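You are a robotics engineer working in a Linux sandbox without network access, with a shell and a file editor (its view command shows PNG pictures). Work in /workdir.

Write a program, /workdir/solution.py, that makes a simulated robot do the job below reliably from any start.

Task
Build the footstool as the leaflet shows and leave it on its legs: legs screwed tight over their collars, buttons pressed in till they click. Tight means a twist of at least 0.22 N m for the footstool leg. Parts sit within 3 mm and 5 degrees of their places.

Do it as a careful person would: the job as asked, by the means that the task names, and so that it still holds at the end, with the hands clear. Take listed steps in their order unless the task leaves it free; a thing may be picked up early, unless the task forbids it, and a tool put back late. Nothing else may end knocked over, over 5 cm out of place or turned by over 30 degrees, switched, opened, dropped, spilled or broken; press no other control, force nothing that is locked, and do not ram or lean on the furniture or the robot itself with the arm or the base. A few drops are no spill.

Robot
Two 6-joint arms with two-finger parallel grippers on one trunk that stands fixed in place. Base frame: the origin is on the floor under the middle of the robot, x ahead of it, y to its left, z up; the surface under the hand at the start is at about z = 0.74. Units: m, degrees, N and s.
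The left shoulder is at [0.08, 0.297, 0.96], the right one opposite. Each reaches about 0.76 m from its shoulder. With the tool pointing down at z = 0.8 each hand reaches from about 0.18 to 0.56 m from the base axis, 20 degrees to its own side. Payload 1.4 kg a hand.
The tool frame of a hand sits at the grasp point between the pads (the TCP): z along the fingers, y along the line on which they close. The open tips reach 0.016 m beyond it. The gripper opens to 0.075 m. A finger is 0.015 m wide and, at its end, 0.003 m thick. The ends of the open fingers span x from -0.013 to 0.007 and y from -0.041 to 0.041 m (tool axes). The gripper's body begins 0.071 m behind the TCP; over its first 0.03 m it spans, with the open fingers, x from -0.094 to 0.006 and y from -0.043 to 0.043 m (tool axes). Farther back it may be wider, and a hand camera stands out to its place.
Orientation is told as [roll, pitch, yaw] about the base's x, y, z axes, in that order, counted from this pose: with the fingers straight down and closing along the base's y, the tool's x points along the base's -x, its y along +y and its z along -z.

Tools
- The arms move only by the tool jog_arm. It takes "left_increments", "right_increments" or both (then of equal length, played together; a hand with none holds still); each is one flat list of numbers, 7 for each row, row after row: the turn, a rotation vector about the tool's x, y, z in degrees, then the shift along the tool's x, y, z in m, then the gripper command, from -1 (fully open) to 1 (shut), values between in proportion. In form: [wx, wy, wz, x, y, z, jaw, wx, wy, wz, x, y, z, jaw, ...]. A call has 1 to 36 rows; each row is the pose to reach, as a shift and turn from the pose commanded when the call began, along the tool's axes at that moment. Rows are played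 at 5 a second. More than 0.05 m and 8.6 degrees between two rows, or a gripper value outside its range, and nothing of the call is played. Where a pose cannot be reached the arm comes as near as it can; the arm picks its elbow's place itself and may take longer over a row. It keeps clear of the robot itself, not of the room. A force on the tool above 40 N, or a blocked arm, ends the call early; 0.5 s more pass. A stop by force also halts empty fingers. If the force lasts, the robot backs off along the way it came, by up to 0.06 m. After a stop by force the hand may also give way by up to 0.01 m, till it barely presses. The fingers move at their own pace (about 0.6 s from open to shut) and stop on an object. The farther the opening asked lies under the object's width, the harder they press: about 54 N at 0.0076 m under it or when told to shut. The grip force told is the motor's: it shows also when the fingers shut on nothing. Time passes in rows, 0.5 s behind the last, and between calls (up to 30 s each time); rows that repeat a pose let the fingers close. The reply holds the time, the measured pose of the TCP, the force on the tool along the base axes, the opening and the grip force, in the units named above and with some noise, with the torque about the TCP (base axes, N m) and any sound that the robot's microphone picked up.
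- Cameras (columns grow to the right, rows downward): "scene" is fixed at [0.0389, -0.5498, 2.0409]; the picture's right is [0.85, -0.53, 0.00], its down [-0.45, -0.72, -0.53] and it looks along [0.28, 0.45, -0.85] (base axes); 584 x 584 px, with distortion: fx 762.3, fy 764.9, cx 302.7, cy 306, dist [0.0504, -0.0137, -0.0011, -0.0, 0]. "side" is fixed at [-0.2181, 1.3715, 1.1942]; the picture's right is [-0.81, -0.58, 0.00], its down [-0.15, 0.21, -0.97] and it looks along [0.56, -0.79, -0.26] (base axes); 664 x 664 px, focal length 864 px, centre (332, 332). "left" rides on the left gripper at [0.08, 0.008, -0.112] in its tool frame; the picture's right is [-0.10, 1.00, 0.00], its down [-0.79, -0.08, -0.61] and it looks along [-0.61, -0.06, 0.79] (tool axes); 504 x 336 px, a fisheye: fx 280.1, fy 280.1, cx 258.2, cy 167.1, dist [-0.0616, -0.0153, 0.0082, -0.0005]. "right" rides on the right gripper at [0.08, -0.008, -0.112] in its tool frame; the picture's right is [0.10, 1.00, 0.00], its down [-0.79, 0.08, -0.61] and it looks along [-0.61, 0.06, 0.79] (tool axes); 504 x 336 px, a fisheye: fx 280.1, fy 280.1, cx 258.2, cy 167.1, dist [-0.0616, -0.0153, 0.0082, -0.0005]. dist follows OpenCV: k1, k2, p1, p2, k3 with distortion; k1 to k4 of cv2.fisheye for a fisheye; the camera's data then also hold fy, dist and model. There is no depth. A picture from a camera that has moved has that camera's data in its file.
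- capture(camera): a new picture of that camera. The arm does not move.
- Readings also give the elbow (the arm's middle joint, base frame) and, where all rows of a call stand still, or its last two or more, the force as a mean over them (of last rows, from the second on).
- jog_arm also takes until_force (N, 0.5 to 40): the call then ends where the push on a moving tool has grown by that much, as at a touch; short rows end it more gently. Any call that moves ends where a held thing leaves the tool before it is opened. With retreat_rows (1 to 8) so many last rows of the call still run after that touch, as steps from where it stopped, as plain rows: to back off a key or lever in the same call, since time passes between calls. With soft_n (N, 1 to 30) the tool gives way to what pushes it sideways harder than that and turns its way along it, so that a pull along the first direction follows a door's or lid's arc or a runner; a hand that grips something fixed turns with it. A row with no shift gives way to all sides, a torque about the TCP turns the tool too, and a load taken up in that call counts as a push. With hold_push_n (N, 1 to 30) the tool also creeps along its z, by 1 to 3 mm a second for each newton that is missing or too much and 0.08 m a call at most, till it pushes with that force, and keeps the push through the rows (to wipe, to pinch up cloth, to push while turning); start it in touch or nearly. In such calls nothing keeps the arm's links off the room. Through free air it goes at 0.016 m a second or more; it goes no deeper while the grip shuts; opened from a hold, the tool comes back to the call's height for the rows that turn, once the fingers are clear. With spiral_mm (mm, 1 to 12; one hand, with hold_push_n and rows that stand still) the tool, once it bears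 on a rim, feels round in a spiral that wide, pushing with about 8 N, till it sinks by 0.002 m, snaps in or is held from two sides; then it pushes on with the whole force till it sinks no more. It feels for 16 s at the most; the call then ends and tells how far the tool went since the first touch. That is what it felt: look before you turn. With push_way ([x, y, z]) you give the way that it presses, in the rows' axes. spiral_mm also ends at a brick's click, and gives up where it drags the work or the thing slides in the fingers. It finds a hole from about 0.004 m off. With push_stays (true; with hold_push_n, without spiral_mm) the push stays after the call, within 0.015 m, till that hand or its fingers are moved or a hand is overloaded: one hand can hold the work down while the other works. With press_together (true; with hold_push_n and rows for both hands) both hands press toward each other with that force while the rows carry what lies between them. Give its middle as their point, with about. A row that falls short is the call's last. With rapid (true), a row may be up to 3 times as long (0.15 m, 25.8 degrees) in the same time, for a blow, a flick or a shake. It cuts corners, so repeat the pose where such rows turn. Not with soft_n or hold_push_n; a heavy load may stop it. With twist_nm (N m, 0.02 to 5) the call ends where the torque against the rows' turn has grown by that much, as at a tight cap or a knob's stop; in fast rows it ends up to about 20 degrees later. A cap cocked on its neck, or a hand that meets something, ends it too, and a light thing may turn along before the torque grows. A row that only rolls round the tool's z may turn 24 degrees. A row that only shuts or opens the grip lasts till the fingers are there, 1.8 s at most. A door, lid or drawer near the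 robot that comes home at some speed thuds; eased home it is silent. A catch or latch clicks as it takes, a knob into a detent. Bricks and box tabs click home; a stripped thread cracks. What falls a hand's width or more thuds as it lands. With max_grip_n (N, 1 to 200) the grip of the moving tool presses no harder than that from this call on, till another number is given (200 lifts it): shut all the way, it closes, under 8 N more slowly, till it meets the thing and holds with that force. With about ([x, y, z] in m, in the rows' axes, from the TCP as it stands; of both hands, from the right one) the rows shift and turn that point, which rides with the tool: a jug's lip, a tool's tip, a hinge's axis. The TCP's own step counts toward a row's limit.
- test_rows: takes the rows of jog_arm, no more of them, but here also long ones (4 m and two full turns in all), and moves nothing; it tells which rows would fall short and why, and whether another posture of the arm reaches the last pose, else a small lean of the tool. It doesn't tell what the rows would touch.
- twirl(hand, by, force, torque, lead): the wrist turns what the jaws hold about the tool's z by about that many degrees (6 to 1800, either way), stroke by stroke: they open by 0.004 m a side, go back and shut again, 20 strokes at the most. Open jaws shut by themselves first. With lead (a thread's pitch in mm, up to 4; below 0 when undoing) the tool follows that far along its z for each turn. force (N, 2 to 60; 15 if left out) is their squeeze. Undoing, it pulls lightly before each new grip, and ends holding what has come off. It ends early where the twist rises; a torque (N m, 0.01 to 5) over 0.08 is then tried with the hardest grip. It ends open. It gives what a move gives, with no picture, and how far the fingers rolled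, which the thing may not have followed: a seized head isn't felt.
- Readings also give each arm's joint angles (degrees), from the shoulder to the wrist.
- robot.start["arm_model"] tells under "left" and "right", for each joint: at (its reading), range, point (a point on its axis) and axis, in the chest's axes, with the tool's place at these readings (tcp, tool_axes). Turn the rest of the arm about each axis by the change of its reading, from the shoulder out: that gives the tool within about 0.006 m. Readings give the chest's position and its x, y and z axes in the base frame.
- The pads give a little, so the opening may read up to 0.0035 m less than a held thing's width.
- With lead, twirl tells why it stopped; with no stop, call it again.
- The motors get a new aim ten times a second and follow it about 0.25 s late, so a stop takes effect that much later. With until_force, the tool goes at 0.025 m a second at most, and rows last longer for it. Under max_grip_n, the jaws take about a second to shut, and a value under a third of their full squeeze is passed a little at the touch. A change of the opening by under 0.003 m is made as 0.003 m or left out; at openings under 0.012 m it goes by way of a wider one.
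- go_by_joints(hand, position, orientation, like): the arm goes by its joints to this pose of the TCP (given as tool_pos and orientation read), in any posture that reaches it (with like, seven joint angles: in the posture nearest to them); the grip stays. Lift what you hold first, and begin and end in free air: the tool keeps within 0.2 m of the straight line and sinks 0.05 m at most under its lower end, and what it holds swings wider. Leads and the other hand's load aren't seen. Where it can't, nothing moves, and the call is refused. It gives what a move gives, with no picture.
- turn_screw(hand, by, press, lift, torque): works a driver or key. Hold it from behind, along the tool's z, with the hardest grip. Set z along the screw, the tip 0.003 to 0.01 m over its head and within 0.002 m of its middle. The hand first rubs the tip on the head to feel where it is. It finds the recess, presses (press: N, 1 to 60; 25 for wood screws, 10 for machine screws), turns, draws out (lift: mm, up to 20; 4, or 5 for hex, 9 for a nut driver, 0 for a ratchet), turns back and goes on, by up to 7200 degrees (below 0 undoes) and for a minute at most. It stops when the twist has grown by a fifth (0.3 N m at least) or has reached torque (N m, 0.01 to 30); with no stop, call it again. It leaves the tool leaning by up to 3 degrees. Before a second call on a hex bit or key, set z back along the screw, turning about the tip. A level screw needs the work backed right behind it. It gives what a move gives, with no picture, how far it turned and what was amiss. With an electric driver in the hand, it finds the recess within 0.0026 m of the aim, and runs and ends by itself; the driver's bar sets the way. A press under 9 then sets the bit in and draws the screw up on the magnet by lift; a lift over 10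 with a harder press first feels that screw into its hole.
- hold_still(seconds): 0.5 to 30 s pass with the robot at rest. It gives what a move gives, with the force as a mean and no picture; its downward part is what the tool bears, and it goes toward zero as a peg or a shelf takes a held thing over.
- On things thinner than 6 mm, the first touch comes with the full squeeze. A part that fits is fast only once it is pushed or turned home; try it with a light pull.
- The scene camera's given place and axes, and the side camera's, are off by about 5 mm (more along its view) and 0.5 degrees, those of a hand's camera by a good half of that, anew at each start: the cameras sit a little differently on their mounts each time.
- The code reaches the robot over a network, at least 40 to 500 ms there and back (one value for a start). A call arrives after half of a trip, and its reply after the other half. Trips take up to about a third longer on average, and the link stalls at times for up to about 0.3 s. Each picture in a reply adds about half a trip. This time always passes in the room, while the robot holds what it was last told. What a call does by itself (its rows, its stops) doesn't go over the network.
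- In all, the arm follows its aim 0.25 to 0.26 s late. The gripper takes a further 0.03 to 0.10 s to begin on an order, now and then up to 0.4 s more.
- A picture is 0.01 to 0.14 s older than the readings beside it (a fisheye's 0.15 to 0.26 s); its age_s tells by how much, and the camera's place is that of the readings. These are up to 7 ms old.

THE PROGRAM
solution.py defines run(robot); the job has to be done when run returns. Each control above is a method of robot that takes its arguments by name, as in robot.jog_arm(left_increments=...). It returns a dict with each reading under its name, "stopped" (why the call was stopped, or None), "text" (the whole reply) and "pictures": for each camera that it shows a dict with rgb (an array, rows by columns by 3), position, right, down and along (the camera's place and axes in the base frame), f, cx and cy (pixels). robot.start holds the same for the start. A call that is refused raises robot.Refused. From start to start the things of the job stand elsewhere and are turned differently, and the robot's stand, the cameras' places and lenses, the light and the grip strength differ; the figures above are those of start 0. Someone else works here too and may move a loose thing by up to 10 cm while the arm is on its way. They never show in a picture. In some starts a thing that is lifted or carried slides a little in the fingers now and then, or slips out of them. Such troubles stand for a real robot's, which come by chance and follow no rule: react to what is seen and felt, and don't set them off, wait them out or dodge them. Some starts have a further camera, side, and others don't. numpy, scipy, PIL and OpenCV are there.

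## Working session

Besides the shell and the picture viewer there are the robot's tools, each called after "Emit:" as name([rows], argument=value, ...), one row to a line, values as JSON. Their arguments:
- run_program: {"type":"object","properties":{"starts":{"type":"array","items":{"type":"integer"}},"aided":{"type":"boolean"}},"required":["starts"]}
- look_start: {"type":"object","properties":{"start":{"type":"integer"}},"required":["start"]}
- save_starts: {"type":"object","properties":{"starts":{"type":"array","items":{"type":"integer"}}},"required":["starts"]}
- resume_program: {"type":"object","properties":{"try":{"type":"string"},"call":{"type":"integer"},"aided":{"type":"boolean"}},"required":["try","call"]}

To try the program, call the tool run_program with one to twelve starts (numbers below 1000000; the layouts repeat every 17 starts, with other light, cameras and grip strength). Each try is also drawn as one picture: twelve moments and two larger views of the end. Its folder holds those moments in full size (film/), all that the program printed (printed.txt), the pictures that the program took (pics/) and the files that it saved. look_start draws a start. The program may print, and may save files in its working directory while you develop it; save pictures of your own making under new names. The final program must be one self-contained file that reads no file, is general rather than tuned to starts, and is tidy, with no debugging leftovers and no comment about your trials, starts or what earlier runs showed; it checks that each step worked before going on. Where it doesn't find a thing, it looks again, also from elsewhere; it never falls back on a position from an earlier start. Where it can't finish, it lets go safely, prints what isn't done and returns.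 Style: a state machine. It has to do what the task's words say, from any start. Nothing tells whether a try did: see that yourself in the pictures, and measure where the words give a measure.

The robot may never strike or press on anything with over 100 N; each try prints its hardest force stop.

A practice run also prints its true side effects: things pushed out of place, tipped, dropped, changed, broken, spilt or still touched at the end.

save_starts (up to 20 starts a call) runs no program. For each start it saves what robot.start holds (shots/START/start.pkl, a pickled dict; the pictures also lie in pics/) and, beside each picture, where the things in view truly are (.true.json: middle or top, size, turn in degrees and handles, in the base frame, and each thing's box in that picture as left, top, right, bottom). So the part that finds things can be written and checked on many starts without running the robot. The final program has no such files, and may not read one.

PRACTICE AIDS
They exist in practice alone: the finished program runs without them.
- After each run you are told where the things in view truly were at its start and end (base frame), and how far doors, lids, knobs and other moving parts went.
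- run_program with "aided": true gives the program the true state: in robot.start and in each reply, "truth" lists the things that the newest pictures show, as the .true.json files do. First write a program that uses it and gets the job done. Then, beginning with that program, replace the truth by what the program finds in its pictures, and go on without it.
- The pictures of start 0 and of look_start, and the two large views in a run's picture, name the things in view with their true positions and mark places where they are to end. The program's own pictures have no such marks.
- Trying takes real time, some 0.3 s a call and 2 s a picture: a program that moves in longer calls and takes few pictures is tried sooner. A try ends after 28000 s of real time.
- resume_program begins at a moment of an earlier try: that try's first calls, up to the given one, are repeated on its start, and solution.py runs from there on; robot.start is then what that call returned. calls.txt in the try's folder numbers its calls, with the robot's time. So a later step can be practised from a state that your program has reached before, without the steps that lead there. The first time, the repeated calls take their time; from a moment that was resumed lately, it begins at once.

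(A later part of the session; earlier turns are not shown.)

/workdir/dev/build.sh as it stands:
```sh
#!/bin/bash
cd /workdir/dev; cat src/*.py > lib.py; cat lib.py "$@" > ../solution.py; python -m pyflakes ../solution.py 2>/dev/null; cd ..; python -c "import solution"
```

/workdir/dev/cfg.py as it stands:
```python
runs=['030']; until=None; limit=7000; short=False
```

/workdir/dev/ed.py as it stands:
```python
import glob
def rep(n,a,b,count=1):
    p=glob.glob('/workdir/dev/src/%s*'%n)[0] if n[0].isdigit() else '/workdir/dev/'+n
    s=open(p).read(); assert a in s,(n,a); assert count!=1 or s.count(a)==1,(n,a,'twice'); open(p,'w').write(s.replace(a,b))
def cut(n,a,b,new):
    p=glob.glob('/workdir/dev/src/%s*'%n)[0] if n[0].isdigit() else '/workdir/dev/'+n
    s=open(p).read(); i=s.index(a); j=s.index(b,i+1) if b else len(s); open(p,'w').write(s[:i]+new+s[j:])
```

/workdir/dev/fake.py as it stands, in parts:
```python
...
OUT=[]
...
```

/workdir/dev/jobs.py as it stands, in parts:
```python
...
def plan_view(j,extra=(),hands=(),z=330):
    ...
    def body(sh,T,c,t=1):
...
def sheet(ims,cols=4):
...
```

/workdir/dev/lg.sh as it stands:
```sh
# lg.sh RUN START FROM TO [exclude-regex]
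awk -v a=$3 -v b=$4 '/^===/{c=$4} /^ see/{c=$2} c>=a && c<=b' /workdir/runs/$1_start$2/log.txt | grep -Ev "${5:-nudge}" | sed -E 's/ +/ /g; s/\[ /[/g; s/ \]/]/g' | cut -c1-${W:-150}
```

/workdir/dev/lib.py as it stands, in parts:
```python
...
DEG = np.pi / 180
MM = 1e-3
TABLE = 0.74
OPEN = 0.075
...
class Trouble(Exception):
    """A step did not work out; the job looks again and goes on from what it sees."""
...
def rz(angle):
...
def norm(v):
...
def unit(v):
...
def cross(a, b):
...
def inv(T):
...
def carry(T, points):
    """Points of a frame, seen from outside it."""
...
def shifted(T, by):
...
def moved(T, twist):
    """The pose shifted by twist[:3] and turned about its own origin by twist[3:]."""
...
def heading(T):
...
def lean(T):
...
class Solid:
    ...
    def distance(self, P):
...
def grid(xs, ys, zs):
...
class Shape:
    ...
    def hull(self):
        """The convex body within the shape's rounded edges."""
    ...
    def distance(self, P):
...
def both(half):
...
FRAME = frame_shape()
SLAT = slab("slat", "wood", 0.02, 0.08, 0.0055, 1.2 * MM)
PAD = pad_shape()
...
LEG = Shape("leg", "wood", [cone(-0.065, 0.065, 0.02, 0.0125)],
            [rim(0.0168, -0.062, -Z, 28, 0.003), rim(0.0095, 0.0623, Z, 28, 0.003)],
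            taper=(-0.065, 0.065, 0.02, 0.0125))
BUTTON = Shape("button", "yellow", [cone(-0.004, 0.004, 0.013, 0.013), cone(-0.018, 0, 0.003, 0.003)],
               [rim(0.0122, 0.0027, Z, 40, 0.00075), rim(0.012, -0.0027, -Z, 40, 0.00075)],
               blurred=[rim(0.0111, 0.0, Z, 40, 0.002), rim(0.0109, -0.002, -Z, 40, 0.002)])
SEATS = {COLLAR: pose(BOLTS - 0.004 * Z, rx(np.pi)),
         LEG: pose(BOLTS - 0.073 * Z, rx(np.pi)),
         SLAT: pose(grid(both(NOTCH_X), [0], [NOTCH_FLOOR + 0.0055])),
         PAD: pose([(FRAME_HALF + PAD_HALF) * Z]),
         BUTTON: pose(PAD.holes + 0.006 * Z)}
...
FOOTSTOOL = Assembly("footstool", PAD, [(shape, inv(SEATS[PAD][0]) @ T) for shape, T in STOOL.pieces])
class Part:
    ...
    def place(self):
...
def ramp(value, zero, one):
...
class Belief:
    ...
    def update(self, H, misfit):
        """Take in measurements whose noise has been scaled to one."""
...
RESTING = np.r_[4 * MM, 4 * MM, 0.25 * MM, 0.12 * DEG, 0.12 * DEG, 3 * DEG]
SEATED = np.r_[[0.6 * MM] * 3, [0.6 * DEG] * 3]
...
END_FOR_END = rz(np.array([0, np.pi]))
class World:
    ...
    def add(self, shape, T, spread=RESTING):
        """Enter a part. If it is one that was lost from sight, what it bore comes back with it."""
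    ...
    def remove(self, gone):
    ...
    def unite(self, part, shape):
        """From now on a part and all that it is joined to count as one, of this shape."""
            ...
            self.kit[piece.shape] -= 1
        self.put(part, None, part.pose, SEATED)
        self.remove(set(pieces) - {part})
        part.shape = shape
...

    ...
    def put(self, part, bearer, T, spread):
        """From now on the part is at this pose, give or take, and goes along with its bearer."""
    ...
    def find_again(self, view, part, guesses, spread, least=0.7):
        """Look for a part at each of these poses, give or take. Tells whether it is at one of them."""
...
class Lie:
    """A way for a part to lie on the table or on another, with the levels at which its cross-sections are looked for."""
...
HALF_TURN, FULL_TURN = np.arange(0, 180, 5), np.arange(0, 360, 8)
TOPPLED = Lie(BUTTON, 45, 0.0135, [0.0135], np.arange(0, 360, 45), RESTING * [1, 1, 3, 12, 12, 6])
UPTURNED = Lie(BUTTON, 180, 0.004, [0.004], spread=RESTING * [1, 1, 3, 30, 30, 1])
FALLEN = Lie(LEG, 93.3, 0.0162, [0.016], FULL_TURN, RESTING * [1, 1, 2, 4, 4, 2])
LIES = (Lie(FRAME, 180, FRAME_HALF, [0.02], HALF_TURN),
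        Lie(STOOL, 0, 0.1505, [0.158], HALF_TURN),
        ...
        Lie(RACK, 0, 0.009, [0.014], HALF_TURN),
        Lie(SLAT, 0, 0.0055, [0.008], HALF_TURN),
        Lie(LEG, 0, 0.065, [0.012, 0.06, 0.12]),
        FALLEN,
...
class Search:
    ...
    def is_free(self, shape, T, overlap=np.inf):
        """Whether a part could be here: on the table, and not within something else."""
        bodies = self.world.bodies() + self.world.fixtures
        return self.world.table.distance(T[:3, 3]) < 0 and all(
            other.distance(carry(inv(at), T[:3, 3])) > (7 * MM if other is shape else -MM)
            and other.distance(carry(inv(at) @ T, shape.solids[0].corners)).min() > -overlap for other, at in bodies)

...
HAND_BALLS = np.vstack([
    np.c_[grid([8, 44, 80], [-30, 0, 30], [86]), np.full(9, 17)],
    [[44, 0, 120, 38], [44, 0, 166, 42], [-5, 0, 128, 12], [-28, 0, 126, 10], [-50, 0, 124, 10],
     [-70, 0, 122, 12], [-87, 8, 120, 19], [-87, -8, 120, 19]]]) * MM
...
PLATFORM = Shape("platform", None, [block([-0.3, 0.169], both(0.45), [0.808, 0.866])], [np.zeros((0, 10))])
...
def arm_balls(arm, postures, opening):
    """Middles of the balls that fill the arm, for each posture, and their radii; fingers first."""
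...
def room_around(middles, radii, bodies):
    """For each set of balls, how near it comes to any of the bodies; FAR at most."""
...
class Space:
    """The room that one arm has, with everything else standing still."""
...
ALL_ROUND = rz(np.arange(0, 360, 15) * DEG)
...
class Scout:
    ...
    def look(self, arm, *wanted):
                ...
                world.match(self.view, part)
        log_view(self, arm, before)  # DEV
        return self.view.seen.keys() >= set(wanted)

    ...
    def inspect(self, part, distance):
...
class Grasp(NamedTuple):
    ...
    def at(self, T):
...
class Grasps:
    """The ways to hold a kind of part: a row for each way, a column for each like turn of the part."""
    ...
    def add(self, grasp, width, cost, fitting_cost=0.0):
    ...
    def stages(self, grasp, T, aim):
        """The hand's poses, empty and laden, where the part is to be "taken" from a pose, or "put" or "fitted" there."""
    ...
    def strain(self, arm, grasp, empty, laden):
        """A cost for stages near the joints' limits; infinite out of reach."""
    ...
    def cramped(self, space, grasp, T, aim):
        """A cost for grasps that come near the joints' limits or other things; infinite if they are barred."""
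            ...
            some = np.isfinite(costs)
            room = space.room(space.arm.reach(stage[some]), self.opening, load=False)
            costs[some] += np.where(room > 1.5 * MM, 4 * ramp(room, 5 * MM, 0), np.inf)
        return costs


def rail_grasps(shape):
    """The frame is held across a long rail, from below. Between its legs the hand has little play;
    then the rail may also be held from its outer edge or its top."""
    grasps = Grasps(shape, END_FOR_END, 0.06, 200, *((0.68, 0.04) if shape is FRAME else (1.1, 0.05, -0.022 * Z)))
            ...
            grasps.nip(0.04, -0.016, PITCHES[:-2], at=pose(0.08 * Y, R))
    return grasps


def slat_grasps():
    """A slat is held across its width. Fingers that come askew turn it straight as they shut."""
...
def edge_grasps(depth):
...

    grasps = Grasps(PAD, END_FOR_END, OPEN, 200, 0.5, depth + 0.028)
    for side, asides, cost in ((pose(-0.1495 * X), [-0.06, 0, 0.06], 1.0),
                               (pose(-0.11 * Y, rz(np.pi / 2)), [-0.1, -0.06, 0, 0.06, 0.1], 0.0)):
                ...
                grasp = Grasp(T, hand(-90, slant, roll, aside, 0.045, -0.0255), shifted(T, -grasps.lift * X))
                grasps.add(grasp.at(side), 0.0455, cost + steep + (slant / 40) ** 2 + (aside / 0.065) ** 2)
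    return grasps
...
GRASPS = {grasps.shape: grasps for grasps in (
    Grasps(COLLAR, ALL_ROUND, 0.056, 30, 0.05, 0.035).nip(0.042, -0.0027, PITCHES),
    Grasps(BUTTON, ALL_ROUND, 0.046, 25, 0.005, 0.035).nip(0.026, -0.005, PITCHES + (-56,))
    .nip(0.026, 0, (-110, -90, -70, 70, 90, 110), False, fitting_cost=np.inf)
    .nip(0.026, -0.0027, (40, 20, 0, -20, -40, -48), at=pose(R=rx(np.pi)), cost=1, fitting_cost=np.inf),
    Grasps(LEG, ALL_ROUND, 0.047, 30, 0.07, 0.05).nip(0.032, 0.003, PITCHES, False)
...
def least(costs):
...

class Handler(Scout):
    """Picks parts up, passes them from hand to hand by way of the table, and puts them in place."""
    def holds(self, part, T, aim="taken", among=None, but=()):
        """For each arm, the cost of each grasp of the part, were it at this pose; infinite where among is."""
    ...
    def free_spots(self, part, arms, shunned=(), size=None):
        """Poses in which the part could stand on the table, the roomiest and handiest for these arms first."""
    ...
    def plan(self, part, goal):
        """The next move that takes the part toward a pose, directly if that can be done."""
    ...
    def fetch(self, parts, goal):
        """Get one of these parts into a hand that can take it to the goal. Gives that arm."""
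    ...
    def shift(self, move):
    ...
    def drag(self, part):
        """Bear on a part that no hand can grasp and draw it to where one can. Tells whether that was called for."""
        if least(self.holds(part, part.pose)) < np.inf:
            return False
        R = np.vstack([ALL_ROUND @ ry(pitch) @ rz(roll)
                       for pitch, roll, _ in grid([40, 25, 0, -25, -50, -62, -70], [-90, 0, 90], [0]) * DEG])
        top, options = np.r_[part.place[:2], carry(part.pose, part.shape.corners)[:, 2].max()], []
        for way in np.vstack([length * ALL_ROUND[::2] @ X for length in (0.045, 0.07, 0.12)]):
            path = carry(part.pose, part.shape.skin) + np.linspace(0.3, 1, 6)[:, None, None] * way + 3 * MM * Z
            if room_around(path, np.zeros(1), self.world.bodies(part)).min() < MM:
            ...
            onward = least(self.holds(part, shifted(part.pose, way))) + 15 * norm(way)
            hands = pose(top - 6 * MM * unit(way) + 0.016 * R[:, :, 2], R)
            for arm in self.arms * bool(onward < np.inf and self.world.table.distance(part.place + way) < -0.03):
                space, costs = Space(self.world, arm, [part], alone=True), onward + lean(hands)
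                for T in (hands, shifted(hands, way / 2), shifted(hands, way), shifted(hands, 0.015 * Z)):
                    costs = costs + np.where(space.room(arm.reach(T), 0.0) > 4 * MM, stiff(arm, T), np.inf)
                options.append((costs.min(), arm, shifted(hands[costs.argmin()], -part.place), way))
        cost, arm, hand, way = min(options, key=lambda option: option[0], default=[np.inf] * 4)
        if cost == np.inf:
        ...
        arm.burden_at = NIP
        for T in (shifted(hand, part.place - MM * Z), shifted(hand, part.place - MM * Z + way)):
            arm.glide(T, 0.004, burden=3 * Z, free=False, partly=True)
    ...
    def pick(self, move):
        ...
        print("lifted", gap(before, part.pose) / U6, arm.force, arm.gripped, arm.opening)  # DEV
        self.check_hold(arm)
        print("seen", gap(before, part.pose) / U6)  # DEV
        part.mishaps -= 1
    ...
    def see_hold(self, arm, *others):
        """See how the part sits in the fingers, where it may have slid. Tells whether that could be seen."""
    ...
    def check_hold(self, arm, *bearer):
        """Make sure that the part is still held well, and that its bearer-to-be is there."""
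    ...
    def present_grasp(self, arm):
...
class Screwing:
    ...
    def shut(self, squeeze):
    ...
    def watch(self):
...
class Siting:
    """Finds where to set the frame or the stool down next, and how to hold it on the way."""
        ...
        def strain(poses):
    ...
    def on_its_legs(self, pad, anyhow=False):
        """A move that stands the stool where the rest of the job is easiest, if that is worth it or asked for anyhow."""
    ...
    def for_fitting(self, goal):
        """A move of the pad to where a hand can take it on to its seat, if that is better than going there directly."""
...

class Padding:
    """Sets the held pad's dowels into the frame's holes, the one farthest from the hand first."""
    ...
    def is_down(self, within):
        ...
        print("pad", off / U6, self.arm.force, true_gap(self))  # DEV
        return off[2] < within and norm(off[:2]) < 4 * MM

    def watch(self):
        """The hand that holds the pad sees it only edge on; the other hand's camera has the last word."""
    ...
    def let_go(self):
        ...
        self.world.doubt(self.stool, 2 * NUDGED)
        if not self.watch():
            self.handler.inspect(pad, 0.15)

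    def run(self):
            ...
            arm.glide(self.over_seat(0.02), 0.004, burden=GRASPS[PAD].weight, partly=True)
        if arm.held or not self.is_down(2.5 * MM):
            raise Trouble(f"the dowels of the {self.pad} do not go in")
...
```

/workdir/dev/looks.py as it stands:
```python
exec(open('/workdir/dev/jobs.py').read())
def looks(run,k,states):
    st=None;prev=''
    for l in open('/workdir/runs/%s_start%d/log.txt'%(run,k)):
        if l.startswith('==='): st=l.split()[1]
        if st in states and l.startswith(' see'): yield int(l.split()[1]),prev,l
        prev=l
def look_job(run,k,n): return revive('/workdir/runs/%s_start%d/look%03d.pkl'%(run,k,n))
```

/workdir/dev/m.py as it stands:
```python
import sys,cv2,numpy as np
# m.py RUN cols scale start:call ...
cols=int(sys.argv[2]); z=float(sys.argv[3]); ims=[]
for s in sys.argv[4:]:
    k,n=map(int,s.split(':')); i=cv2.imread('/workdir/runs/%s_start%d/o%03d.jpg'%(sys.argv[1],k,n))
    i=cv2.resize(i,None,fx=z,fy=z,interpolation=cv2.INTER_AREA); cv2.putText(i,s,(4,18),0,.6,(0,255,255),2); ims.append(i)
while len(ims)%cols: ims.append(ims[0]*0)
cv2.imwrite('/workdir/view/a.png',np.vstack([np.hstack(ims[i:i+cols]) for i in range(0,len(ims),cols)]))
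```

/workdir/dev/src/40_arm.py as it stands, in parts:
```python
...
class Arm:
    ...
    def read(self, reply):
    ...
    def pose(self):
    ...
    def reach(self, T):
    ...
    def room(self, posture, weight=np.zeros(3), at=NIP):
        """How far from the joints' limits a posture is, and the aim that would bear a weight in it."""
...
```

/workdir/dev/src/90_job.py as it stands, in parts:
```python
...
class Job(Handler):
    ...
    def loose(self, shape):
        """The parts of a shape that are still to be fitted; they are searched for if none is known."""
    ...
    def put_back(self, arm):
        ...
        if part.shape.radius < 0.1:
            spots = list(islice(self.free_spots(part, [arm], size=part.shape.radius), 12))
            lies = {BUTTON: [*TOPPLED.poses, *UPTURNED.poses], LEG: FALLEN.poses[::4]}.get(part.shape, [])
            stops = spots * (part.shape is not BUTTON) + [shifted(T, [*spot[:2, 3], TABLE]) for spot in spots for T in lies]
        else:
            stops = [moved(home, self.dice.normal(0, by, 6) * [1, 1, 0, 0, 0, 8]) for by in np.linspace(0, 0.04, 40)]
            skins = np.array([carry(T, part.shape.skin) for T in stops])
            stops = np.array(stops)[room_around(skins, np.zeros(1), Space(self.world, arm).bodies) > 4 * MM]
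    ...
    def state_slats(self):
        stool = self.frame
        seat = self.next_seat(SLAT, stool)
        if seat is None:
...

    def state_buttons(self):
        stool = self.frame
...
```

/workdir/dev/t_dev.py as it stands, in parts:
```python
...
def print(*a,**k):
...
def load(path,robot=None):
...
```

```bash
cd /workdir/dev; grep -h -A1 "eased" ../runs/030*/log.txt | grep -v "eased\|^--" | awk '{print $1}' | sort | uniq -c; python - <<'E'
from ed import *
rep('60',"""            room = space.room(space.arm.reach(stage[some]), self.opening, load=False)
            costs[some] += np.where(room > 1.5 * MM, 4 * ramp(room, 5 * MM, 0), np.inf)
        return costs
""","""            room = space.room(space.arm.reach(stage[some]), self.opening, load=False)
            costs[some] += np.where(room > 1.5 * MM, 4 * ramp(room, 5 * MM, 0), np.inf)
        some = np.isfinite(costs)
        for stage in empty[:2] * bool(some.any()):  # The robot keeps its arms well off its own body.
            balls = arm_balls(space.arm, space.arm.reach(stage[some]), self.opening)
            costs[some] += 3 * ramp(room_around(*balls, [(PLATFORM, np.eye(4))]), 0.028, 0.008)
        return costs
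""")
E
bash build.sh t_dev.py; cat > /tmp/pg.py <<'E'
exec(open('/workdir/dev/looks.py').read())
g=GRASPS[PAD]
def clear(T): return (PAD.hull().distance(carry(T,HAND_BALLS[:,:3]))-HAND_BALLS[:,3]).min()
def cam(T): return PAD.hull().distance(carry(T,[-.08,0,.112]))
i=0
for side,asides in (('short',[-0.06, 0, 0.06]),('long',[-0.1, -0.06, 0, 0.06, 0.1])):
    for slant, roll, aside in grid(np.arange(-50, 51, 10), both(90), asides):
        if roll>0 and abs(slant)>10: print(side,slant,aside,'%.0f %.0f cam %.0f'%(clear(g.all.open[i,0])/MM,clear(g.all.shut[i,0])/MM,cam(g.all.shut[i,0])/MM),end=' | ' if aside!=asides[-1] else '\n')
        i+=2
E
python /tmp/pg.py
```

```text
    232 ===
      2 Not
      6 STOP
     67 fetch
      1 lifted
      1 lost
      3 nudge
      4 see
      8 shift
short -50.0 -0.06 -34 -34 cam 122 | short -50.0 0.0 -17 -6 cam 122 | short -50.0 0.06 27 39 cam 122
short -40.0 -0.06 -26 -11 cam 128 | short -40.0 0.0 -4 4 cam 128 | short -40.0 0.06 28 40 cam 128
short -30.0 -0.06 -6 10 cam 130 | short -30.0 0.0 4 15 cam 130 | short -30.0 0.06 28 46 cam 130
short -20.0 -0.06 13 30 cam 126 | short -20.0 0.0 13 30 cam 126 | short -20.0 0.06 36 49 cam 126
short 20.0 -0.06 42 60 cam 105 | short 20.0 0.0 40 58 cam 72 | short 20.0 0.06 40 58 cam 72
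short 30.0 -0.06 36 54 cam 99 | short 30.0 0.0 33 47 cam 57 | short 30.0 0.06 18 34 cam 50
short 40.0 -0.06 27 45 cam 93 | short 40.0 0.0 25 37 cam 47 | short 40.0 0.06 -5 8 cam 25
short 50.0 -0.06 28 40 cam 99 | short 50.0 0.0 16 31 cam 39 | short 50.0 0.06 -29 -19 cam -0
long -50.0 -0.1 -34 -34 cam 122 | long -50.0 -0.06 -34 -34 cam 122 | long -50.0 0.0 -34 -34 cam 122 | long -50.0 0.06 -0 8 cam 122 | long -50.0 0.1 28 39 cam 122
long -40.0 -0.1 -26 -11 cam 128 | long -40.0 -0.06 -26 -11 cam 128 | long -40.0 0.0 -26 -11 cam 128 | long -40.0 0.06 4 15 cam 128 | long -40.0 0.1 28 41 cam 128
long -30.0 -0.1 -6 10 cam 130 | long -30.0 -0.06 -6 10 cam 130 | long -30.0 0.0 -6 10 cam 130 | long -30.0 0.06 11 28 cam 130 | long -30.0 0.1 28 46 cam 130
long -20.0 -0.1 13 30 cam 127 | long -20.0 -0.06 13 30 cam 127 | long -20.0 0.0 13 30 cam 127 | long -20.0 0.06 24 36 cam 127 | long -20.0 0.1 36 49 cam 127
long 20.0 -0.1 42 60 cam 105 | long 20.0 -0.06 42 60 cam 77 | long 20.0 0.0 40 58 cam 72 | long 20.0 0.06 40 58 cam 72 | long 20.0 0.1 40 58 cam 72
long 30.0 -0.1 36 54 cam 100 | long 30.0 -0.06 36 54 cam 71 | long 30.0 0.0 19 34 cam 50 | long 30.0 0.06 19 34 cam 50 | long 30.0 0.1 19 34 cam 50
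long 40.0 -0.1 27 45 cam 94 | long 40.0 -0.06 27 45 cam 61 | long 40.0 0.0 -4 9 cam 26 | long 40.0 0.06 -5 8 cam 26 | long 40.0 0.1 -5 8 cam 26
long 50.0 -0.1 28 41 cam 100 | long 50.0 -0.06 17 34 cam 60 | long 50.0 0.0 -9 -7 cam 5 | long 50.0 0.06 -31 -19 cam -0 | long 50.0 0.1 -31 -19 cam -0
```

```bash
cd /workdir/dev; python - <<'E'
from ed import *
cut('60',"                grasps.add(grasp.at(side), 0.0455","    return grasps\n\n\nPITCHES","""                room = np.min(hull.distance(carry(side @ T, HAND_BALLS[:, :3])) - HAND_BALLS[:, 3])
                awkward = steep + (slant / 40) ** 2 + (aside / 0.065) ** 2 + 6 * ramp(room, 0.015, 0)
                if room > 2 * MM:
                    grasps.add(grasp.at(side), 0.0455, cost + awkward)
""")
rep('60',"    grasps = Grasps(PAD, END_FOR_END, OPEN, 200, 0.5, depth + 0.028)\n","    grasps, hull = Grasps(PAD, END_FOR_END, OPEN, 200, 0.5, depth + 0.028), PAD.hull()\n")
rep('60',"""        self.check_hold(arm)
        print("seen\"""","""        self.see_hold(arm)
        print("seen\"""")
rep('60',"        if least(self.holds(part, part.pose)) < np.inf:\n            return False\n","        if part.place[2] > TABLE + 0.1 or least(self.holds(part, part.pose)) < np.inf:\n            return False\n")
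rep('75',"        return off[2] < within and norm(off[:2]) < 4 * MM\n","        return off[2] < within and norm(off[:2]) < 4 * MM or is_seated(self.pad, self.stool)\n")
rep('75',"class Padding:",'''def is_seated(pad, stool):
    """Whether the pad lies flat on the frame, as it does only with all its dowels in their holes."""
    off = pad.place - (stool.pose @ SEATS[PAD][0])[:3, 3]
    return off[2] < 2.5 * MM and norm(off) < 0.015 and lean(pad.pose) < 2.5 * DEG


class Padding:''')
cut('75',"        if arm.held or not self.is_down(2.5 * MM):",None,"""        if arm.held or not is_seated(self.pad, self.stool):
            raise Trouble(f"the dowels of the {self.pad} do not go in")
""")
rep('75',"        if not self.watch():\n            self.handler.inspect(pad, 0.15)\n","        if not (self.watch() and is_seated(pad, self.stool)):\n            self.handler.inspect(pad, 0.15)\n        self.is_down(0)  # DEV\n")
cut('90',"        stool = self.frame\n        pads, goal","    def state_buttons","""        stool, pad = self.frame, self.loose(PAD)[0]
        goal = stool.pose @ SEATS[PAD][0]
        if is_seated(pad, stool):
            self.world.put(pad, stool, pose([*pad.place[:2], goal[2, 3]], rz(heading(pad.pose))), SEATED)
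            self.world.unite(pad, FOOTSTOOL)
            return "buttons"
        move = Siting(self, pad).for_fitting(goal)
        if not move and self.plan(pad, goal).cost == np.inf:
            move = Siting(self, stool).on_its_legs(pad, anyhow=True)
        if move:
            self.shift(move)
        else:
            Padding(self, self.fetch([pad], goal), stool).run()
        return "pad"

""")
rep('30',"        self.put(part, None, part.pose, SEATED)\n        self.remove(set(pieces)","        self.put(part, None, part.pose, np.minimum(RESTING, 2 * SEATED))\n        self.remove(set(pieces)")
rep('55',"""        log_view(self, arm, before)  # DEV
""","""        for part in [part for part in self.view.missed if part.bearer is None and part.shape.radius > 0.1]:
            if world.find_again(self.view, part, [part.pose], RESTING * [3, 3, 1, 1, 1, 2], 0.85):
                print("  found again", part)  # DEV
        log_view(self, arm, before)  # DEV
""")
rep('90',"""            lies = {BUTTON: [*TOPPLED.poses, *UPTURNED.poses], LEG: FALLEN.poses[::4]}.get(part.shape, [])
""","""            lies = {BUTTON: [*TOPPLED.poses, *UPTURNED.poses], LEG: FALLEN.poses[::4], SLAT: FLAT.poses[::4]}.get(part.shape, [])
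""")
rep('35',"LIES = (Lie(FRAME","FLAT = Lie(SLAT, 0, 0.0055, [0.008], HALF_TURN)\nLIES = (Lie(FRAME")
rep('35',"        Lie(SLAT, 0, 0.0055, [0.008], HALF_TURN),\n        Lie(LEG","        FLAT,\n        Lie(LEG")
cut('35','        """Whether a part could be here','            other.distance(carry(inv(at), T[:3, 3]))','''        """Whether a part could be here: on the table or on another part, and not within something else."""
        bodies, skin = self.world.bodies() + self.world.fixtures, carry(T, shape.skin)
        borne = skin[:, 2].min() < TABLE + 0.03 or room_around(skin[None], np.zeros(1), self.world.bodies())[0] < 0.012
        return borne and self.world.table.distance(T[:3, 3]) < 0 and all(
''')
E
bash build.sh t_dev.py; W=200 bash lg.sh 030 17 315 420 | cut -c1-200 | head -50
```

```text
 see 316 l [-0.5 0.12 -0.21] 
released [-0.03 0.92 -0.08 -0.94 -0.75 -4.48] 
=== clear_bench call 317 t 520 cpu 27
=== collars call 318 t 522 cpu 27
=== draw_near call 319 t 523 cpu 27
=== legs call 320 t 525 cpu 28
fetch leg at [0.62, 0.39, 0.805] left cost 1.1 pitch 28 False
 see 322 l [-0.17 0.85 0.14] 
grasp miss [0.18 0.45 0.51]
grip 0.0319 26.9
lifted [-0.19 0.48 31.36 -0.04 0.32 -0.03] [0.7 0.4 -2.4] 0.0316 0.0246
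 see 329 l [0.02 -0.59 0.22] leg:0.71/30
slid 0.7058823529411765 1 [-20.25 0.46 -13.42 -8.44 -3.96 -18.1] 0.0246
seen [-11.99 -2.29 8.41 2.73 -3.12 -19.98]
 see 331 l [0.6 0.13 -0.12] leg:1.00/0
legs: the leg at [0.494, 0.428, 0.868] has slid far in the fingers
=== legs call 332 t 545 cpu 29
recover: as it sits in the hand, the leg at [0.494, 0.428, 0.891] cannot be brought to [0.62 0.39 0.81]
recover: as it sits in the hand, the leg at [0.495, 0.429, 0.91] cannot be brought to [0.62 0.39 0.81]
lost sight of the leg at [0.502, 0.431, 0.851]
 see 349 l [-0.11 0.25 0.01] 
 see 351 l [-0.36 0.18 -0.28] 
 see 353 l [0.1 -0.19 -0.04] 
 see 356 r [-0.53 1.16 -0.27] rac:0.92/51
 find leg tilt 93 [444.95 494.66 756.06] match 0.78
fetch leg at [0.655, 0.217, 0.805] left cost 3.4 pitch 40 False
 see 359 l [0.1 -0.1 0.2] 
grasp miss [0.17 0.79 -1.28]
grip 0.0313 25.9
lifted [-2.1 -0.87 29.29 0.01 0.51 -0.06] [-0.4 0.5 -1.9] 0.0311 0.0311
 see 366 l [0.3 0.37 0.2] leg:1.00/1
seen [-2.19 -0.75 29.12 0.65 0.56 0.]
 see 368 l [0.38 -0.8 0.28] leg:1.00/1
 see 370 l [-0.07 0.39 0.05] leg:1.00/0
in hand [0.82 -0.18 -8.73] lean 0.1 [-0.17 0.08 16.17] 
 feel [-0.68 -0.27 2.18] [0.8 0.7 0.9] 
lowered [-1.21 -0.09 6.09 0.01 -0.18 -0.14] [0.6 -0.8 1.6] 
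 see 376 l [-0.12 0.31 0.04] 
released [-0.66 0.96 -0.57 -0.14 0.56 0.19] 
=== legs call 377 t 642 cpu 53
screw left -10.0 115.0 -85.0
 see 379 l [-0.35 -0.24 -0.17] 
stroke 199 twist 0.10 [0.14 0.52 -0.8] [0.62 0.24 1.02] [-4. -2.3 -5.2] 0.0278
stroke 398 twist 0.08 [-0.17 2.47 2.32] [1.19 -1.68 3.07] [-2. -0.1 -5.1] 0.027
stroke 596 twist 0.06 [0.91 1.74 2.21] [0.93 -0.67 1.15] [-1.6 0.2 -5.3] 0.0273
stroke 795 twist 0.08 [-1.92 1.58 -0.11] [2.54 -2.19 0.27] [-2.1 -0.9 -0.2] 0.027
stroke 993 twist 0.01 [-1.12 1.78 -3.21] [1.21 -3.45 -1.79] [1. 1.6 -0.2] 0.0262
stroke 1192 twist 0.10 [0.91 1.9 2.8] [1.2 -2.7 1.75] [0.4 0.6 -4.1] 0.0273
stroke 1391 twist 0.09 [0.39 3.19 -0.34] [1.05 -3.53 -1.05] [1.1 0.6 0.7] 0.0265
STOP ['time: 737.8', "left joints allow a turn about the tool's z of: [170.0, -70.0]", 'stopped in row 12 (left hand): the torque grew by the amount asked; the commanded pose is now the measured one']
```

```bash
cd /workdir/dev; cat > /tmp/t1.py <<'E'
exec(open('/workdir/dev/looks.py').read())
j,st=load(glob.glob('/workdir/runs/030_start17/state_332_*')[0])
a=j.arms[1]; p=a.held; g=GRASPS[LEG]
print(p.local,lean(p.pose)/DEG,a.burden)
pr=j.present_grasp(a); print(pr.shut)
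T=j.homes[LEG]; print(T)
turned=pr.at(g.turns)
e,l=g.stages(turned,T,'put')
print(g.strain(a,turned,e,l))
print(g.cramped(Space(j.world,a,alone=True),turned,T,'put'))
print(list(map(lambda T:T[:2,3],islice(j.free_spots(p,[a],size=p.shape.radius),12))))
sheet([plan_view(j)],1)
E
python /tmp/t1.py
```

```text
[[ 0.75  0.53  0.4  -0.02]
 [-0.57  0.82 -0.01  0.  ]
 [-0.33 -0.22  0.92 -0.02]
 [ 0.    0.    0.    1.  ]] 0.06388450670457507 [-0.   -0.   -0.69]
[[ 0.75 -0.57 -0.33  0.01]
 [ 0.53  0.82 -0.22  0.01]
 [ 0.4  -0.01  0.92  0.03]
 [ 0.    0.    0.    1.  ]]
[[ 1.    0.    0.    0.62]
 [-0.    1.    0.    0.39]
 [-0.   -0.    1.    0.8 ]
 [ 0.    0.    0.    1.  ]]
[inf inf inf inf inf inf inf inf inf inf inf inf inf inf inf inf inf inf inf inf inf inf inf inf]
[inf inf inf inf inf inf inf inf inf inf inf inf inf inf inf inf inf inf inf inf inf inf inf inf]
[array([0.62, 0.36]), array([0.6 , 0.31]), array([0.28, 0.9 ]), array([0.62, 0.41]), array([0.46, 0.84]), array([0.32, 0.92]), array([ 0.52, -0.18])]
```

```bash
cd /workdir/dev; python - <<'E'
from ed import *
cut('90',"            spots = list(islice(self.free_spots(part, [arm], size","        else:\n            stops = [moved(home","""            lies = {BUTTON: [*TOPPLED.poses, *UPTURNED.poses], LEG: FALLEN.poses[::4], SLAT: FLAT.poses[::4]}.get(part.shape, [])
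            stops = list(islice(self.free_spots(part, [arm]), 20 * (part.shape is not BUTTON)))
            for spot in islice(self.free_spots(part, [arm], size=part.shape.radius), 12):
                stops += [shifted(T, [*spot[:2, 3], TABLE]) for T in lies]
""")
E
bash build.sh t_dev.py; tail -32 ../runs/030_start17/log.txt | cut -c1-150 | head -12; python m.py 030 2 0.6 17:349 17:351 17:353 17:356
```

```text
stroke 1193 twist 0.05 [-0.6  -0.66 -1.11] [0.15 0.45 0.06] [-1.3 -1.7  0.1] 0.027
stroke 1392 twist 0.08 [0.81 0.16 0.96] [ 1.08 -0.27  0.91] [-2.6 -1.6  0.1] 0.027
STOP ['time: 1047.9', "left joints allow a turn about the tool's z of: [230.0, -10.0]", 'stopped in row 4 (left hand): the torque grew by the amount a
stroke 1398 twist -0.07 [-1.2   0.31 -2.22] [ 0.06  0.54 -1.96] [-1.  -0.8  0. ] 0.0262
 see 575 l [-0.01 -0.25  0.06] 
 see 588 l [-0.19 -0.08 -0.36] !col:0.25/-1
tighten 0.01 [0.05 0.01 0.06 0.07 0.07 0.05 0.09 0.07] leg height 0.1
STOP ['time: 1077.0', "left joints allow a turn about the tool's z of: [220.0, -20.0]", 'stopped in row 5 (left hand): the torque grew by the amount a
stroke 1406 twist -0.18 [ 0.33 -0.28  0.73] [ 0.59 -0.53  0.91] [-0.8 -0.5  0.1] 0.027
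 see 595 l [0.28 0.12 0.34] !sla:0.52/-1
 see 606 l [-0.01  0.15  0.04] !col:0.30/-1
tighten 0.05 [0.11 0.18 0.19 0.27 0.35 0.39] leg height 0.8
```

View /workdir/view/a.png

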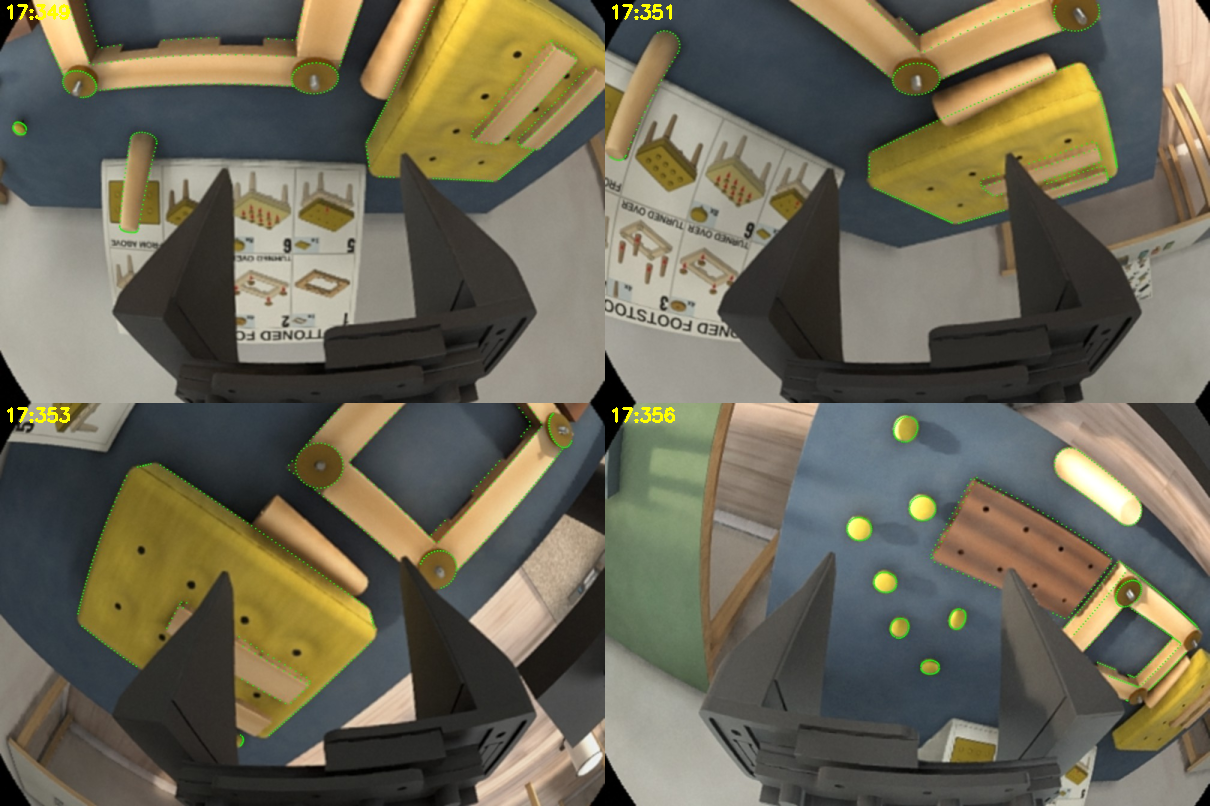

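```bash
cd /workdir/dev; python - <<'E'
from ed import *
rep('60',"""        for way in np.vstack([length * ALL_ROUND[::2] @ X for length in (0.045, 0.07, 0.12)]):
""","""        for way, stroke in zip(*strokes(part)):
""")
rep('60',"hands = pose(top - 6 * MM * unit(way) + 0.016","hands = pose(top - 6 * MM * unit(stroke) + 0.016")
rep('60',"shifted(hands, way / 2), shifted(hands, way), shifted","shifted(hands, stroke / 2), shifted(hands, stroke), shifted")
rep('60',"-part.place), way))\n        cost, arm, hand, way = min(options, key=lambda option: option[0], default=[np.inf] * 4)","-part.place), way, stroke))\n        cost, arm, hand, way, stroke = min(options, key=lambda option: option[0], default=[np.inf] * 5)")
rep('60',"shifted(hand, part.place - MM * Z + way)):","shifted(hand, part.place - MM * Z + stroke)):")
rep('60',"""class Handler(Scout):""",'''def strokes(part):
    """Ways by which a fingertip may draw a lying part along, and the tip's own way for each. A leg rolls under it."""
    if part.shape is LEG:
        along = unit(part.pose[:3, 2] * [1, 1, 0])
        ways = grid(np.linspace(-0.09, 0.09, 5), [-0.016, 0, 0.016], [0])
        return [ways @ [along, rolling * cross(Z, along), Z] for rolling in (1, 2)]
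    return [np.vstack([length * ALL_ROUND[::2] @ X for length in (0.025, 0.045, 0.07, 0.12)])] * 2


class Handler(Scout):''')
E
bash build.sh t_dev.py; cat > from_state.py <<'E'
# dry run from a saved state: from_state.py RUN UNTIL k:call...
import sys; args=sys.argv[1:]
exec(open('/workdir/dev/fake.py').read().split("if __name__")[0])
def checkpoint(job,state):
    CFG['n']+=1
    if state==args[1] or CFG['n']>12: raise Halt
for a in args[2:]:
    k,n=a.split(':'); builtins.print(a)
    j,st=load(glob.glob('/workdir/runs/%s_start%s/state_%s_*'%(args[0],k,n))[0]); CFG.update(t=0,ex=[],h=[],n=0,w=.03); OUT.clear()
    for a in j.arms: a.robot=types.SimpleNamespace(Refused=FloatingPointError)
    try: j.run(st)
    except Halt: pass
    builtins.print('\n'.join(OUT))
E
grep "===" ../runs/030_start17/log.txt | tail -9 | head -1; timeout 300 python from_state.py 030 turn_over 17:607 17:332 | cut -c1-160
```

```text
=== legs call 608 t 1101 cpu 61
17:607Traceback (most recent call last):
  File "/workdir/dev/from_state.py", line 9, in <module>
    j,st=load(glob.glob('/workdir/runs/%s_start%s/state_%s_*'%(args[0],k,n))[0]); CFG.update(t=0,ex=[],h=[],n=0,w=.03); OUT.clear()
              ~~~~~~~~~~~~~~~~~~~~~~~~~~~~~~~~~~~~~~~~~~~~~~~~~~~~~~~~~~~~~~^^^
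IndexError: list index out of range
```

```bash
cd /workdir/dev; for k in 21 25 26 29; do echo "-- $k"; grep -B7 -m2 "clear_bench: the" ../runs/030_start$k/log.txt | cut -c1-150; done
```

```text
-- 21
 see 41 r [-0.71  0.65  0.78] 
  nudge [ -0.16  -0.59 -17.65]
grasp miss [ 0.31 -0.3  -1.63]
 see 44 r [0.95 0.31 0.37] 
  nudge [-0.77 -0.67 -2.17]
  nudge [-0.71  0.02 -1.93]
grip 0.0 8.6
clear_bench: the fingers missed the button at [0.56, -0.08, 0.758]
=== clear_bench call 48 t 94 cpu 10
shift button at [0.56, -0.08, 0.758] right cost 4.0 pitch 35 [ 0.44 -0.27  0.75] -90
 see 54 r [ 0.78 -0.48  0.42] !but:0.24/-1
lost sight of the button at [0.56, -0.08, 0.758]
clear_bench: the button at [0.56, -0.08, 0.758] is not where it should be
-- 25
  find collar tilt 0 [ 547.79 -165.16  743.96] match 0.96
  find collar tilt 0 [ 700.19 -188.33  743.97] match 0.96
  find collar tilt 0 [ 515.76 -336.01  743.97] match 0.96
=== clear_bench call 39 t 78 cpu 10
shift button at [0.518, -0.069, 0.758] right cost 2.7 pitch 28 [ 0.41 -0.42  0.75] -90
 see 41 r [ 0.77 -0.12  0.38] !but:0.00/-1
lost sight of the button at [0.518, -0.069, 0.758]
clear_bench: the button at [0.518, -0.069, 0.758] is not where it should be
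-- 26
  find collar tilt 0 [ 520.01 -105.68  744.01] match 0.96
  find collar tilt 0 [ 658.9  -153.63  744.02] match 0.96
  find collar tilt 0 [564.87 255.11 743.97] match 0.96
=== clear_bench call 39 t 77 cpu 9
shift button at [0.404, 0.048, 0.758] left cost 1.9 pitch 0 [0.28 0.72 0.75] -135
 see 41 l [ 0.06  0.24 -0.64] !but:0.00/-1 !col:0.47/-1
lost sight of the button at [0.404, 0.048, 0.758]
clear_bench: the button at [0.404, 0.048, 0.758] is not where it should be
--
  nudge [  1.91  -0.21 -14.78]
  nudge [  0.24   0.38 -15.81]
grasp miss [-1.45  1.41 -1.  ]
 see 52 l [-0.18  0.22  0.12] but:0.82/27
  nudge [-1.74 -1.3  -1.27]
  nudge [-0.16  0.08 -1.56]
grip 0.0038 27.8
clear_bench: the fingers missed the button at [0.479, 0.011, 0.758]
-- 29
 see 41 l [ 1.76 -1.01 -0.96] 
  nudge [  1.74  -5.23 -12.4 ]
  nudge [ -0.33  -1.46 -14.05]
  nudge [ -0.08   0.58 -14.51]
grasp miss [-2.6   3.36 -3.61]
 see 47 l [-0.09  0.31  0.05] !but:0.50/-1
grip 0.0 19.6
clear_bench: the fingers missed the button at [0.505, 0.021, 0.758]
--
grasp miss [-0.41  0.59 -0.06]
grip 0.0396 59.6
lifted [ 5.76 -5.98 41.   -2.15 -0.77 31.58] [-0.4  0.1 -2.8] 0.0396 0.0394
 see 80 l [ 0.28 -0.1   0.43] !fra:0.53/-1 !sla:0.28/-1
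slid 0.6 None [-0.  0.  0. -0. -0.  0.] 0.0394
 see 81 l [-0.45 -0.14 -0.16] !fra:0.47/-1 !rac:0.84/-1 !sla:0.18/-1
slid 0.6 None [-0.  0.  0. -0. -0.  0.] 0.0394
clear_bench: the slat at [0.323, 0.258, 0.787] or its place is not seen as expected
```

```bash
cd /workdir/dev; timeout 300 python from_state.py 030 turn_over 17:608 | cut -c1-160; (timeout 560 python fake.py > /tmp/fake.out 2>&1; cat sum2.sh; bash sum2.sh 0 1 2 3 4 5 6 7 8 9 10 11 12 13 14 15 16 | cut -c1-250)
```

```text
17:608
legs: no hand can bring the leg at [0.445, 0.495, 0.756] to its place
legs: no hand can bring the leg at [0.445, 0.495, 0.756] to its place
legs: no hand can bring the leg at [0.445, 0.495, 0.756] to its place
legs: no hand can bring the leg at [0.445, 0.495, 0.756] to its place
legs: no hand can bring the leg at [0.445, 0.495, 0.756] to its place
legs: no hand can bring the leg at [0.445, 0.495, 0.756] to its place
legs: no hand can bring the leg at [0.445, 0.495, 0.756] to its place
legs: no hand can bring the leg at [0.445, 0.495, 0.756] to its place
legs: no hand can bring the leg at [0.445, 0.495, 0.756] to its place
Not done: screwing the legs on, standing the stool up, laying the slats in, fitting the pad, pressing the buttons in
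for k in ${@:-$(seq 0 16)}; do echo "--- $k buttons: $(grep '^fetch button' /tmp/dry$k.txt | awk '{printf "%s%.0f%s ",substr($7,1,1),$9,($12=="False"?"":"*")}') $(tail -1 /tmp/dry$k.txt)";  grep -v '^==\|^screw\|^fetch button\|^fetch collar\|^fetch leg\|shift button\|shift slat\|shift frame' /tmp/dry$k.txt | sed 's/ at .[^]]*]//;s/shift stool//;s/fetch //;s/ False//;s/cost //'| cut -c1-90 | uniq | head -9 | tr '\n' ';'; echo; done
--- 0 buttons: l3 l3* l1 l3* l1 l1 l1 r3* l1 l1 l1  == end cpu 39 t 1475
 left 3.2 pitch 170 [0.49 0.38 0.84] 135; left 15.5 pitch 90 [0.51 0.28 0.89] 135;rest 12.04079009203406 [0.87 1.33 0.83 9.01];slat left 1.0 pitch 28;slat left 1.1 pitch 28;pad left 9.0 pitch 71;The footstool is built.;
--- 1 buttons: l3 l1 l2 l1 l1 r4* l2 r2 r3* l1  == end cpu 38 t 1401
 left 3.0 pitch 170 [0.44 0.16 0.84] 38; left 10.3 pitch 90 [0.46 0.19 0.89] 7;rest 6.687539275911334 [0.45 0.75 0.83 4.65];slat left 1.1 pitch 28;slat left 0.5 pitch 20;pad left 4.7 pitch 74;The footstool is built.;
--- 2 buttons: l2 l4 r4* l1 l1 l1 r3* l1 r3* l1 l2  == end cpu 47 t 1527
 left 3.2 pitch 170 [0.51 0.33 0.84] 128; left 23.1 pitch 90 [0.54 0.28 0.89] 128; left 11.3 pitch 35 [0.49 0.35 0.89] 45;rest 8.969308187781737 [0.53 1.02 3.54 3.88];slat left 6.0 pitch 52;slat left 0.8 pitch 28;pad left 3.9 pitch 72;The footstool i
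--- 3 buttons: r3 r3* r1 r1 l3* l1 r1 r1 r0 r0  == end cpu 54 t 1396
 left 2.6 pitch 170 [ 0.37 -0.1   0.84] 7; left 11.8 pitch 90 [0.42 0.02 0.89] 172;rest 7.559966023521659 [0.83 0.77 0.72 5.23];slat left 1.1 pitch 28;slat left 0.4 pitch 20;pad left 5.2 pitch 74;The footstool is built.;
--- 4 buttons: l2 l4 l2 r3* l1 r3 r2* l1 r1 r2* l0  == end cpu 65 t 1516
 left 2.9 pitch 170 [0.42 0.11 0.84] 98; right 19.2 pitch 90 [0.46 0.07 0.89] 38; left 11.5 pitch 20 [0.49 0.14 0.89] 7;rest 8.53224299284578 [0.96 0.78 0.71 6.08];slat left 1.1 pitch 28;slat left 0.4 pitch 20;pad left 6.1 pitch 74;The footstool is b
--- 5 buttons: r4 r4* l1 r3* r1 l2 r3* l1 r1 r3* l1 r2  == end cpu 54 t 1543
 left 3.0 pitch 170 [0.39 0.09 0.84] 90; left 20.7 pitch 90 [0.46 0.07 0.89] 128;rest 22.934567922361673 [ 3.22  1.75  1.49 16.47];slat left 3.2 pitch 30;slat left 1.1 pitch 10;pad left 16.5 pitch 71;The footstool is built.;
--- 6 buttons: r2 r4 r1 r2 r1 r1 r2 r1  == end cpu 46 t 1327
 left 2.9 pitch 170 [ 0.37 -0.13  0.84] 7; right 18.6 pitch 90 [ 0.44 -0.01  0.89] 75;rest 17.618179183049858 [ 0.91  0.62  0.63 15.46];slat left 0.5 pitch 28;slat left 0.7 pitch 28;pad left 15.5 pitch 71;The footstool is built.;
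--- 7 buttons: l3 l2 l1 l2 l0 r3* l1 r2* l1 r2* l1  == end cpu 63 t 1623
 left 3.1 pitch 170 [0.46 0.28 0.84] 120; left 19.8 pitch 90 [0.49 0.21 0.89] 112; left 10.3 pitch 28 [0.46 0.26 0.89] 23;rest 8.460916282149594 [0.29 0.66 0.8  6.72];slat left 1.0 pitch 28;slat left 0.4 pitch 28;pad left 6.7 pitch 74;The footstool i
--- 8 buttons: r5* l4 l2 r5* l2 l1 r3* l1 r2* l0 r3* l1 r3* l1  == end cpu 53 t 1725
shift leg right 3.4 pitch 44 [ 0.55 -0.1   0.8 ] -0; left 3.1 pitch 170 [0.51 0.14 0.84] 105; left 20.7 pitch 90 [0.54 0.14 0.89] 128;rest 22.87366235199336 [ 2.4   1.64  1.61 17.23];slat left 2.7 pitch 35;slat left 0.5 pitch 28;pad left 17.2 pitch 6
--- 9 buttons: l1 l2 l3 r3* l1 r2* l0 l2 l2 r3* l0  == end cpu 65 t 1489
 left 2.9 pitch 170 [0.46 0.21 0.84] 45; left 23.4 pitch 90 [0.46 0.21 0.89] 30; left 43.6 pitch 20 [0.44 0.23 0.89] 45;rest 33.135621775511304 [ 0.07  0.78  0.4  31.89];slat left 0.4 pitch 20;slat left 0.7 pitch 20; left 40.9 pitch 20 [0.44 0.31 0.8
--- 10 buttons: l3 r4* l2 r4* l2 l1 r2* l1 l1 r2* l0 r2* l0  == end cpu 55 t 1646
 left 3.0 pitch 170 [0.46 0.16 0.84] 38; right 21.0 pitch 40 [0.49 0.14 0.89] 105; left 20.1 pitch 20 [0.51 0.19 0.89] 120;rest 15.512273309030993 [ 1.39  0.7   1.98 11.45];slat left 0.9 pitch 28;slat left 1.8 pitch 28;pad left 11.4 pitch 65;The foot
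--- 11 buttons: l1 l3* l1 l1 l2 r2 r3* r1 l9 r11* l1  == end cpu 62 t 1492
drag slat left 10.4 pitch 25 [0.04 0.02 0.  ];drag slat left 9.0 pitch 25 [0.03 0.   0.  ]; left 3.1 pitch 170 [0.44 0.21 0.84] 45; left 14.8 pitch 90 [0.44 0.16 0.89] 15;rest 18.41224626601075 [0.28 0.98 9.47 7.68];slat left 1.5 pitch 20;slat left 1
--- 12 buttons: r5* l2 l2 r4 r5* l1 r2 r3* l1 r1 r4* l1  == end cpu 46 t 1480
 left 3.0 pitch 170 [0.46 0.16 0.84] 38; left 12.8 pitch 90 [0.46 0.14 0.89] 0;rest 9.94391493261202 [0.65 0.79 0.9  7.6 ];slat left 1.2 pitch 28;slat left 0.5 pitch 28;pad left 7.6 pitch 74;drag button right 3.5 pitch 62 [-0.04 -0.02  0.  ];The foot
--- 13 buttons: l3 r2 r1 r4 r0 r2 r2 l7  == end cpu 72 t 1397
drag slat left 3.7 pitch 25 [0.04 0.06 0.  ];drag slat right 6.7 pitch 25 [0.04 0.   0.  ]; left 2.8 pitch 170 [ 0.37 -0.05  0.84] 7; right 17.7 pitch 90 [0.44 0.11 0.89] 52; left 24.0 pitch 20 [0.42 0.07 0.89] 38;rest 17.390042165869744 [ 2.22  0.37
--- 14 buttons: r2 r3 r1 l1 r1 r4* l1 r1 r2  == end cpu 39 t 1434
 left 3.0 pitch 170 [ 0.44 -0.01  0.84] 23; right 16.6 pitch 28 [0.44 0.09 0.89] 112;rest 14.151676779625369 [0.9  0.82 2.64 9.8 ];slat left 1.0 pitch 28;slat left 2.7 pitch 35;pad left 9.8 pitch 71;The footstool is built.;
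--- 15 buttons: l2 r6* l3 l1 r6* l1 r2 r2 r3* l1 r2  == end cpu 39 t 1495
 left 3.0 pitch 170 [ 0.44 -0.01  0.84] 23; left 9.8 pitch 90 [0.46 0.14 0.89] 15;rest 5.950701531415051 [0.58 0.62 0.7  4.05];slat left 0.8 pitch 28;slat left 0.5 pitch 28;pad left 4.1 pitch 72;The footstool is built.;
--- 16 buttons: l3 l5 l1 l4* l1 l0 r2 r4* l2 r4  == end cpu 39 t 1395
 left 3.0 pitch 170 [0.46 0.26 0.84] 52; left 10.8 pitch 90 [0.49 0.21 0.89] 23;rest 7.8361668972985825 [0.64 0.65 0.74 5.8 ];slat left 1.0 pitch 28;slat left 0.4 pitch 20;pad left 5.8 pitch 72;The footstool is built.;
```

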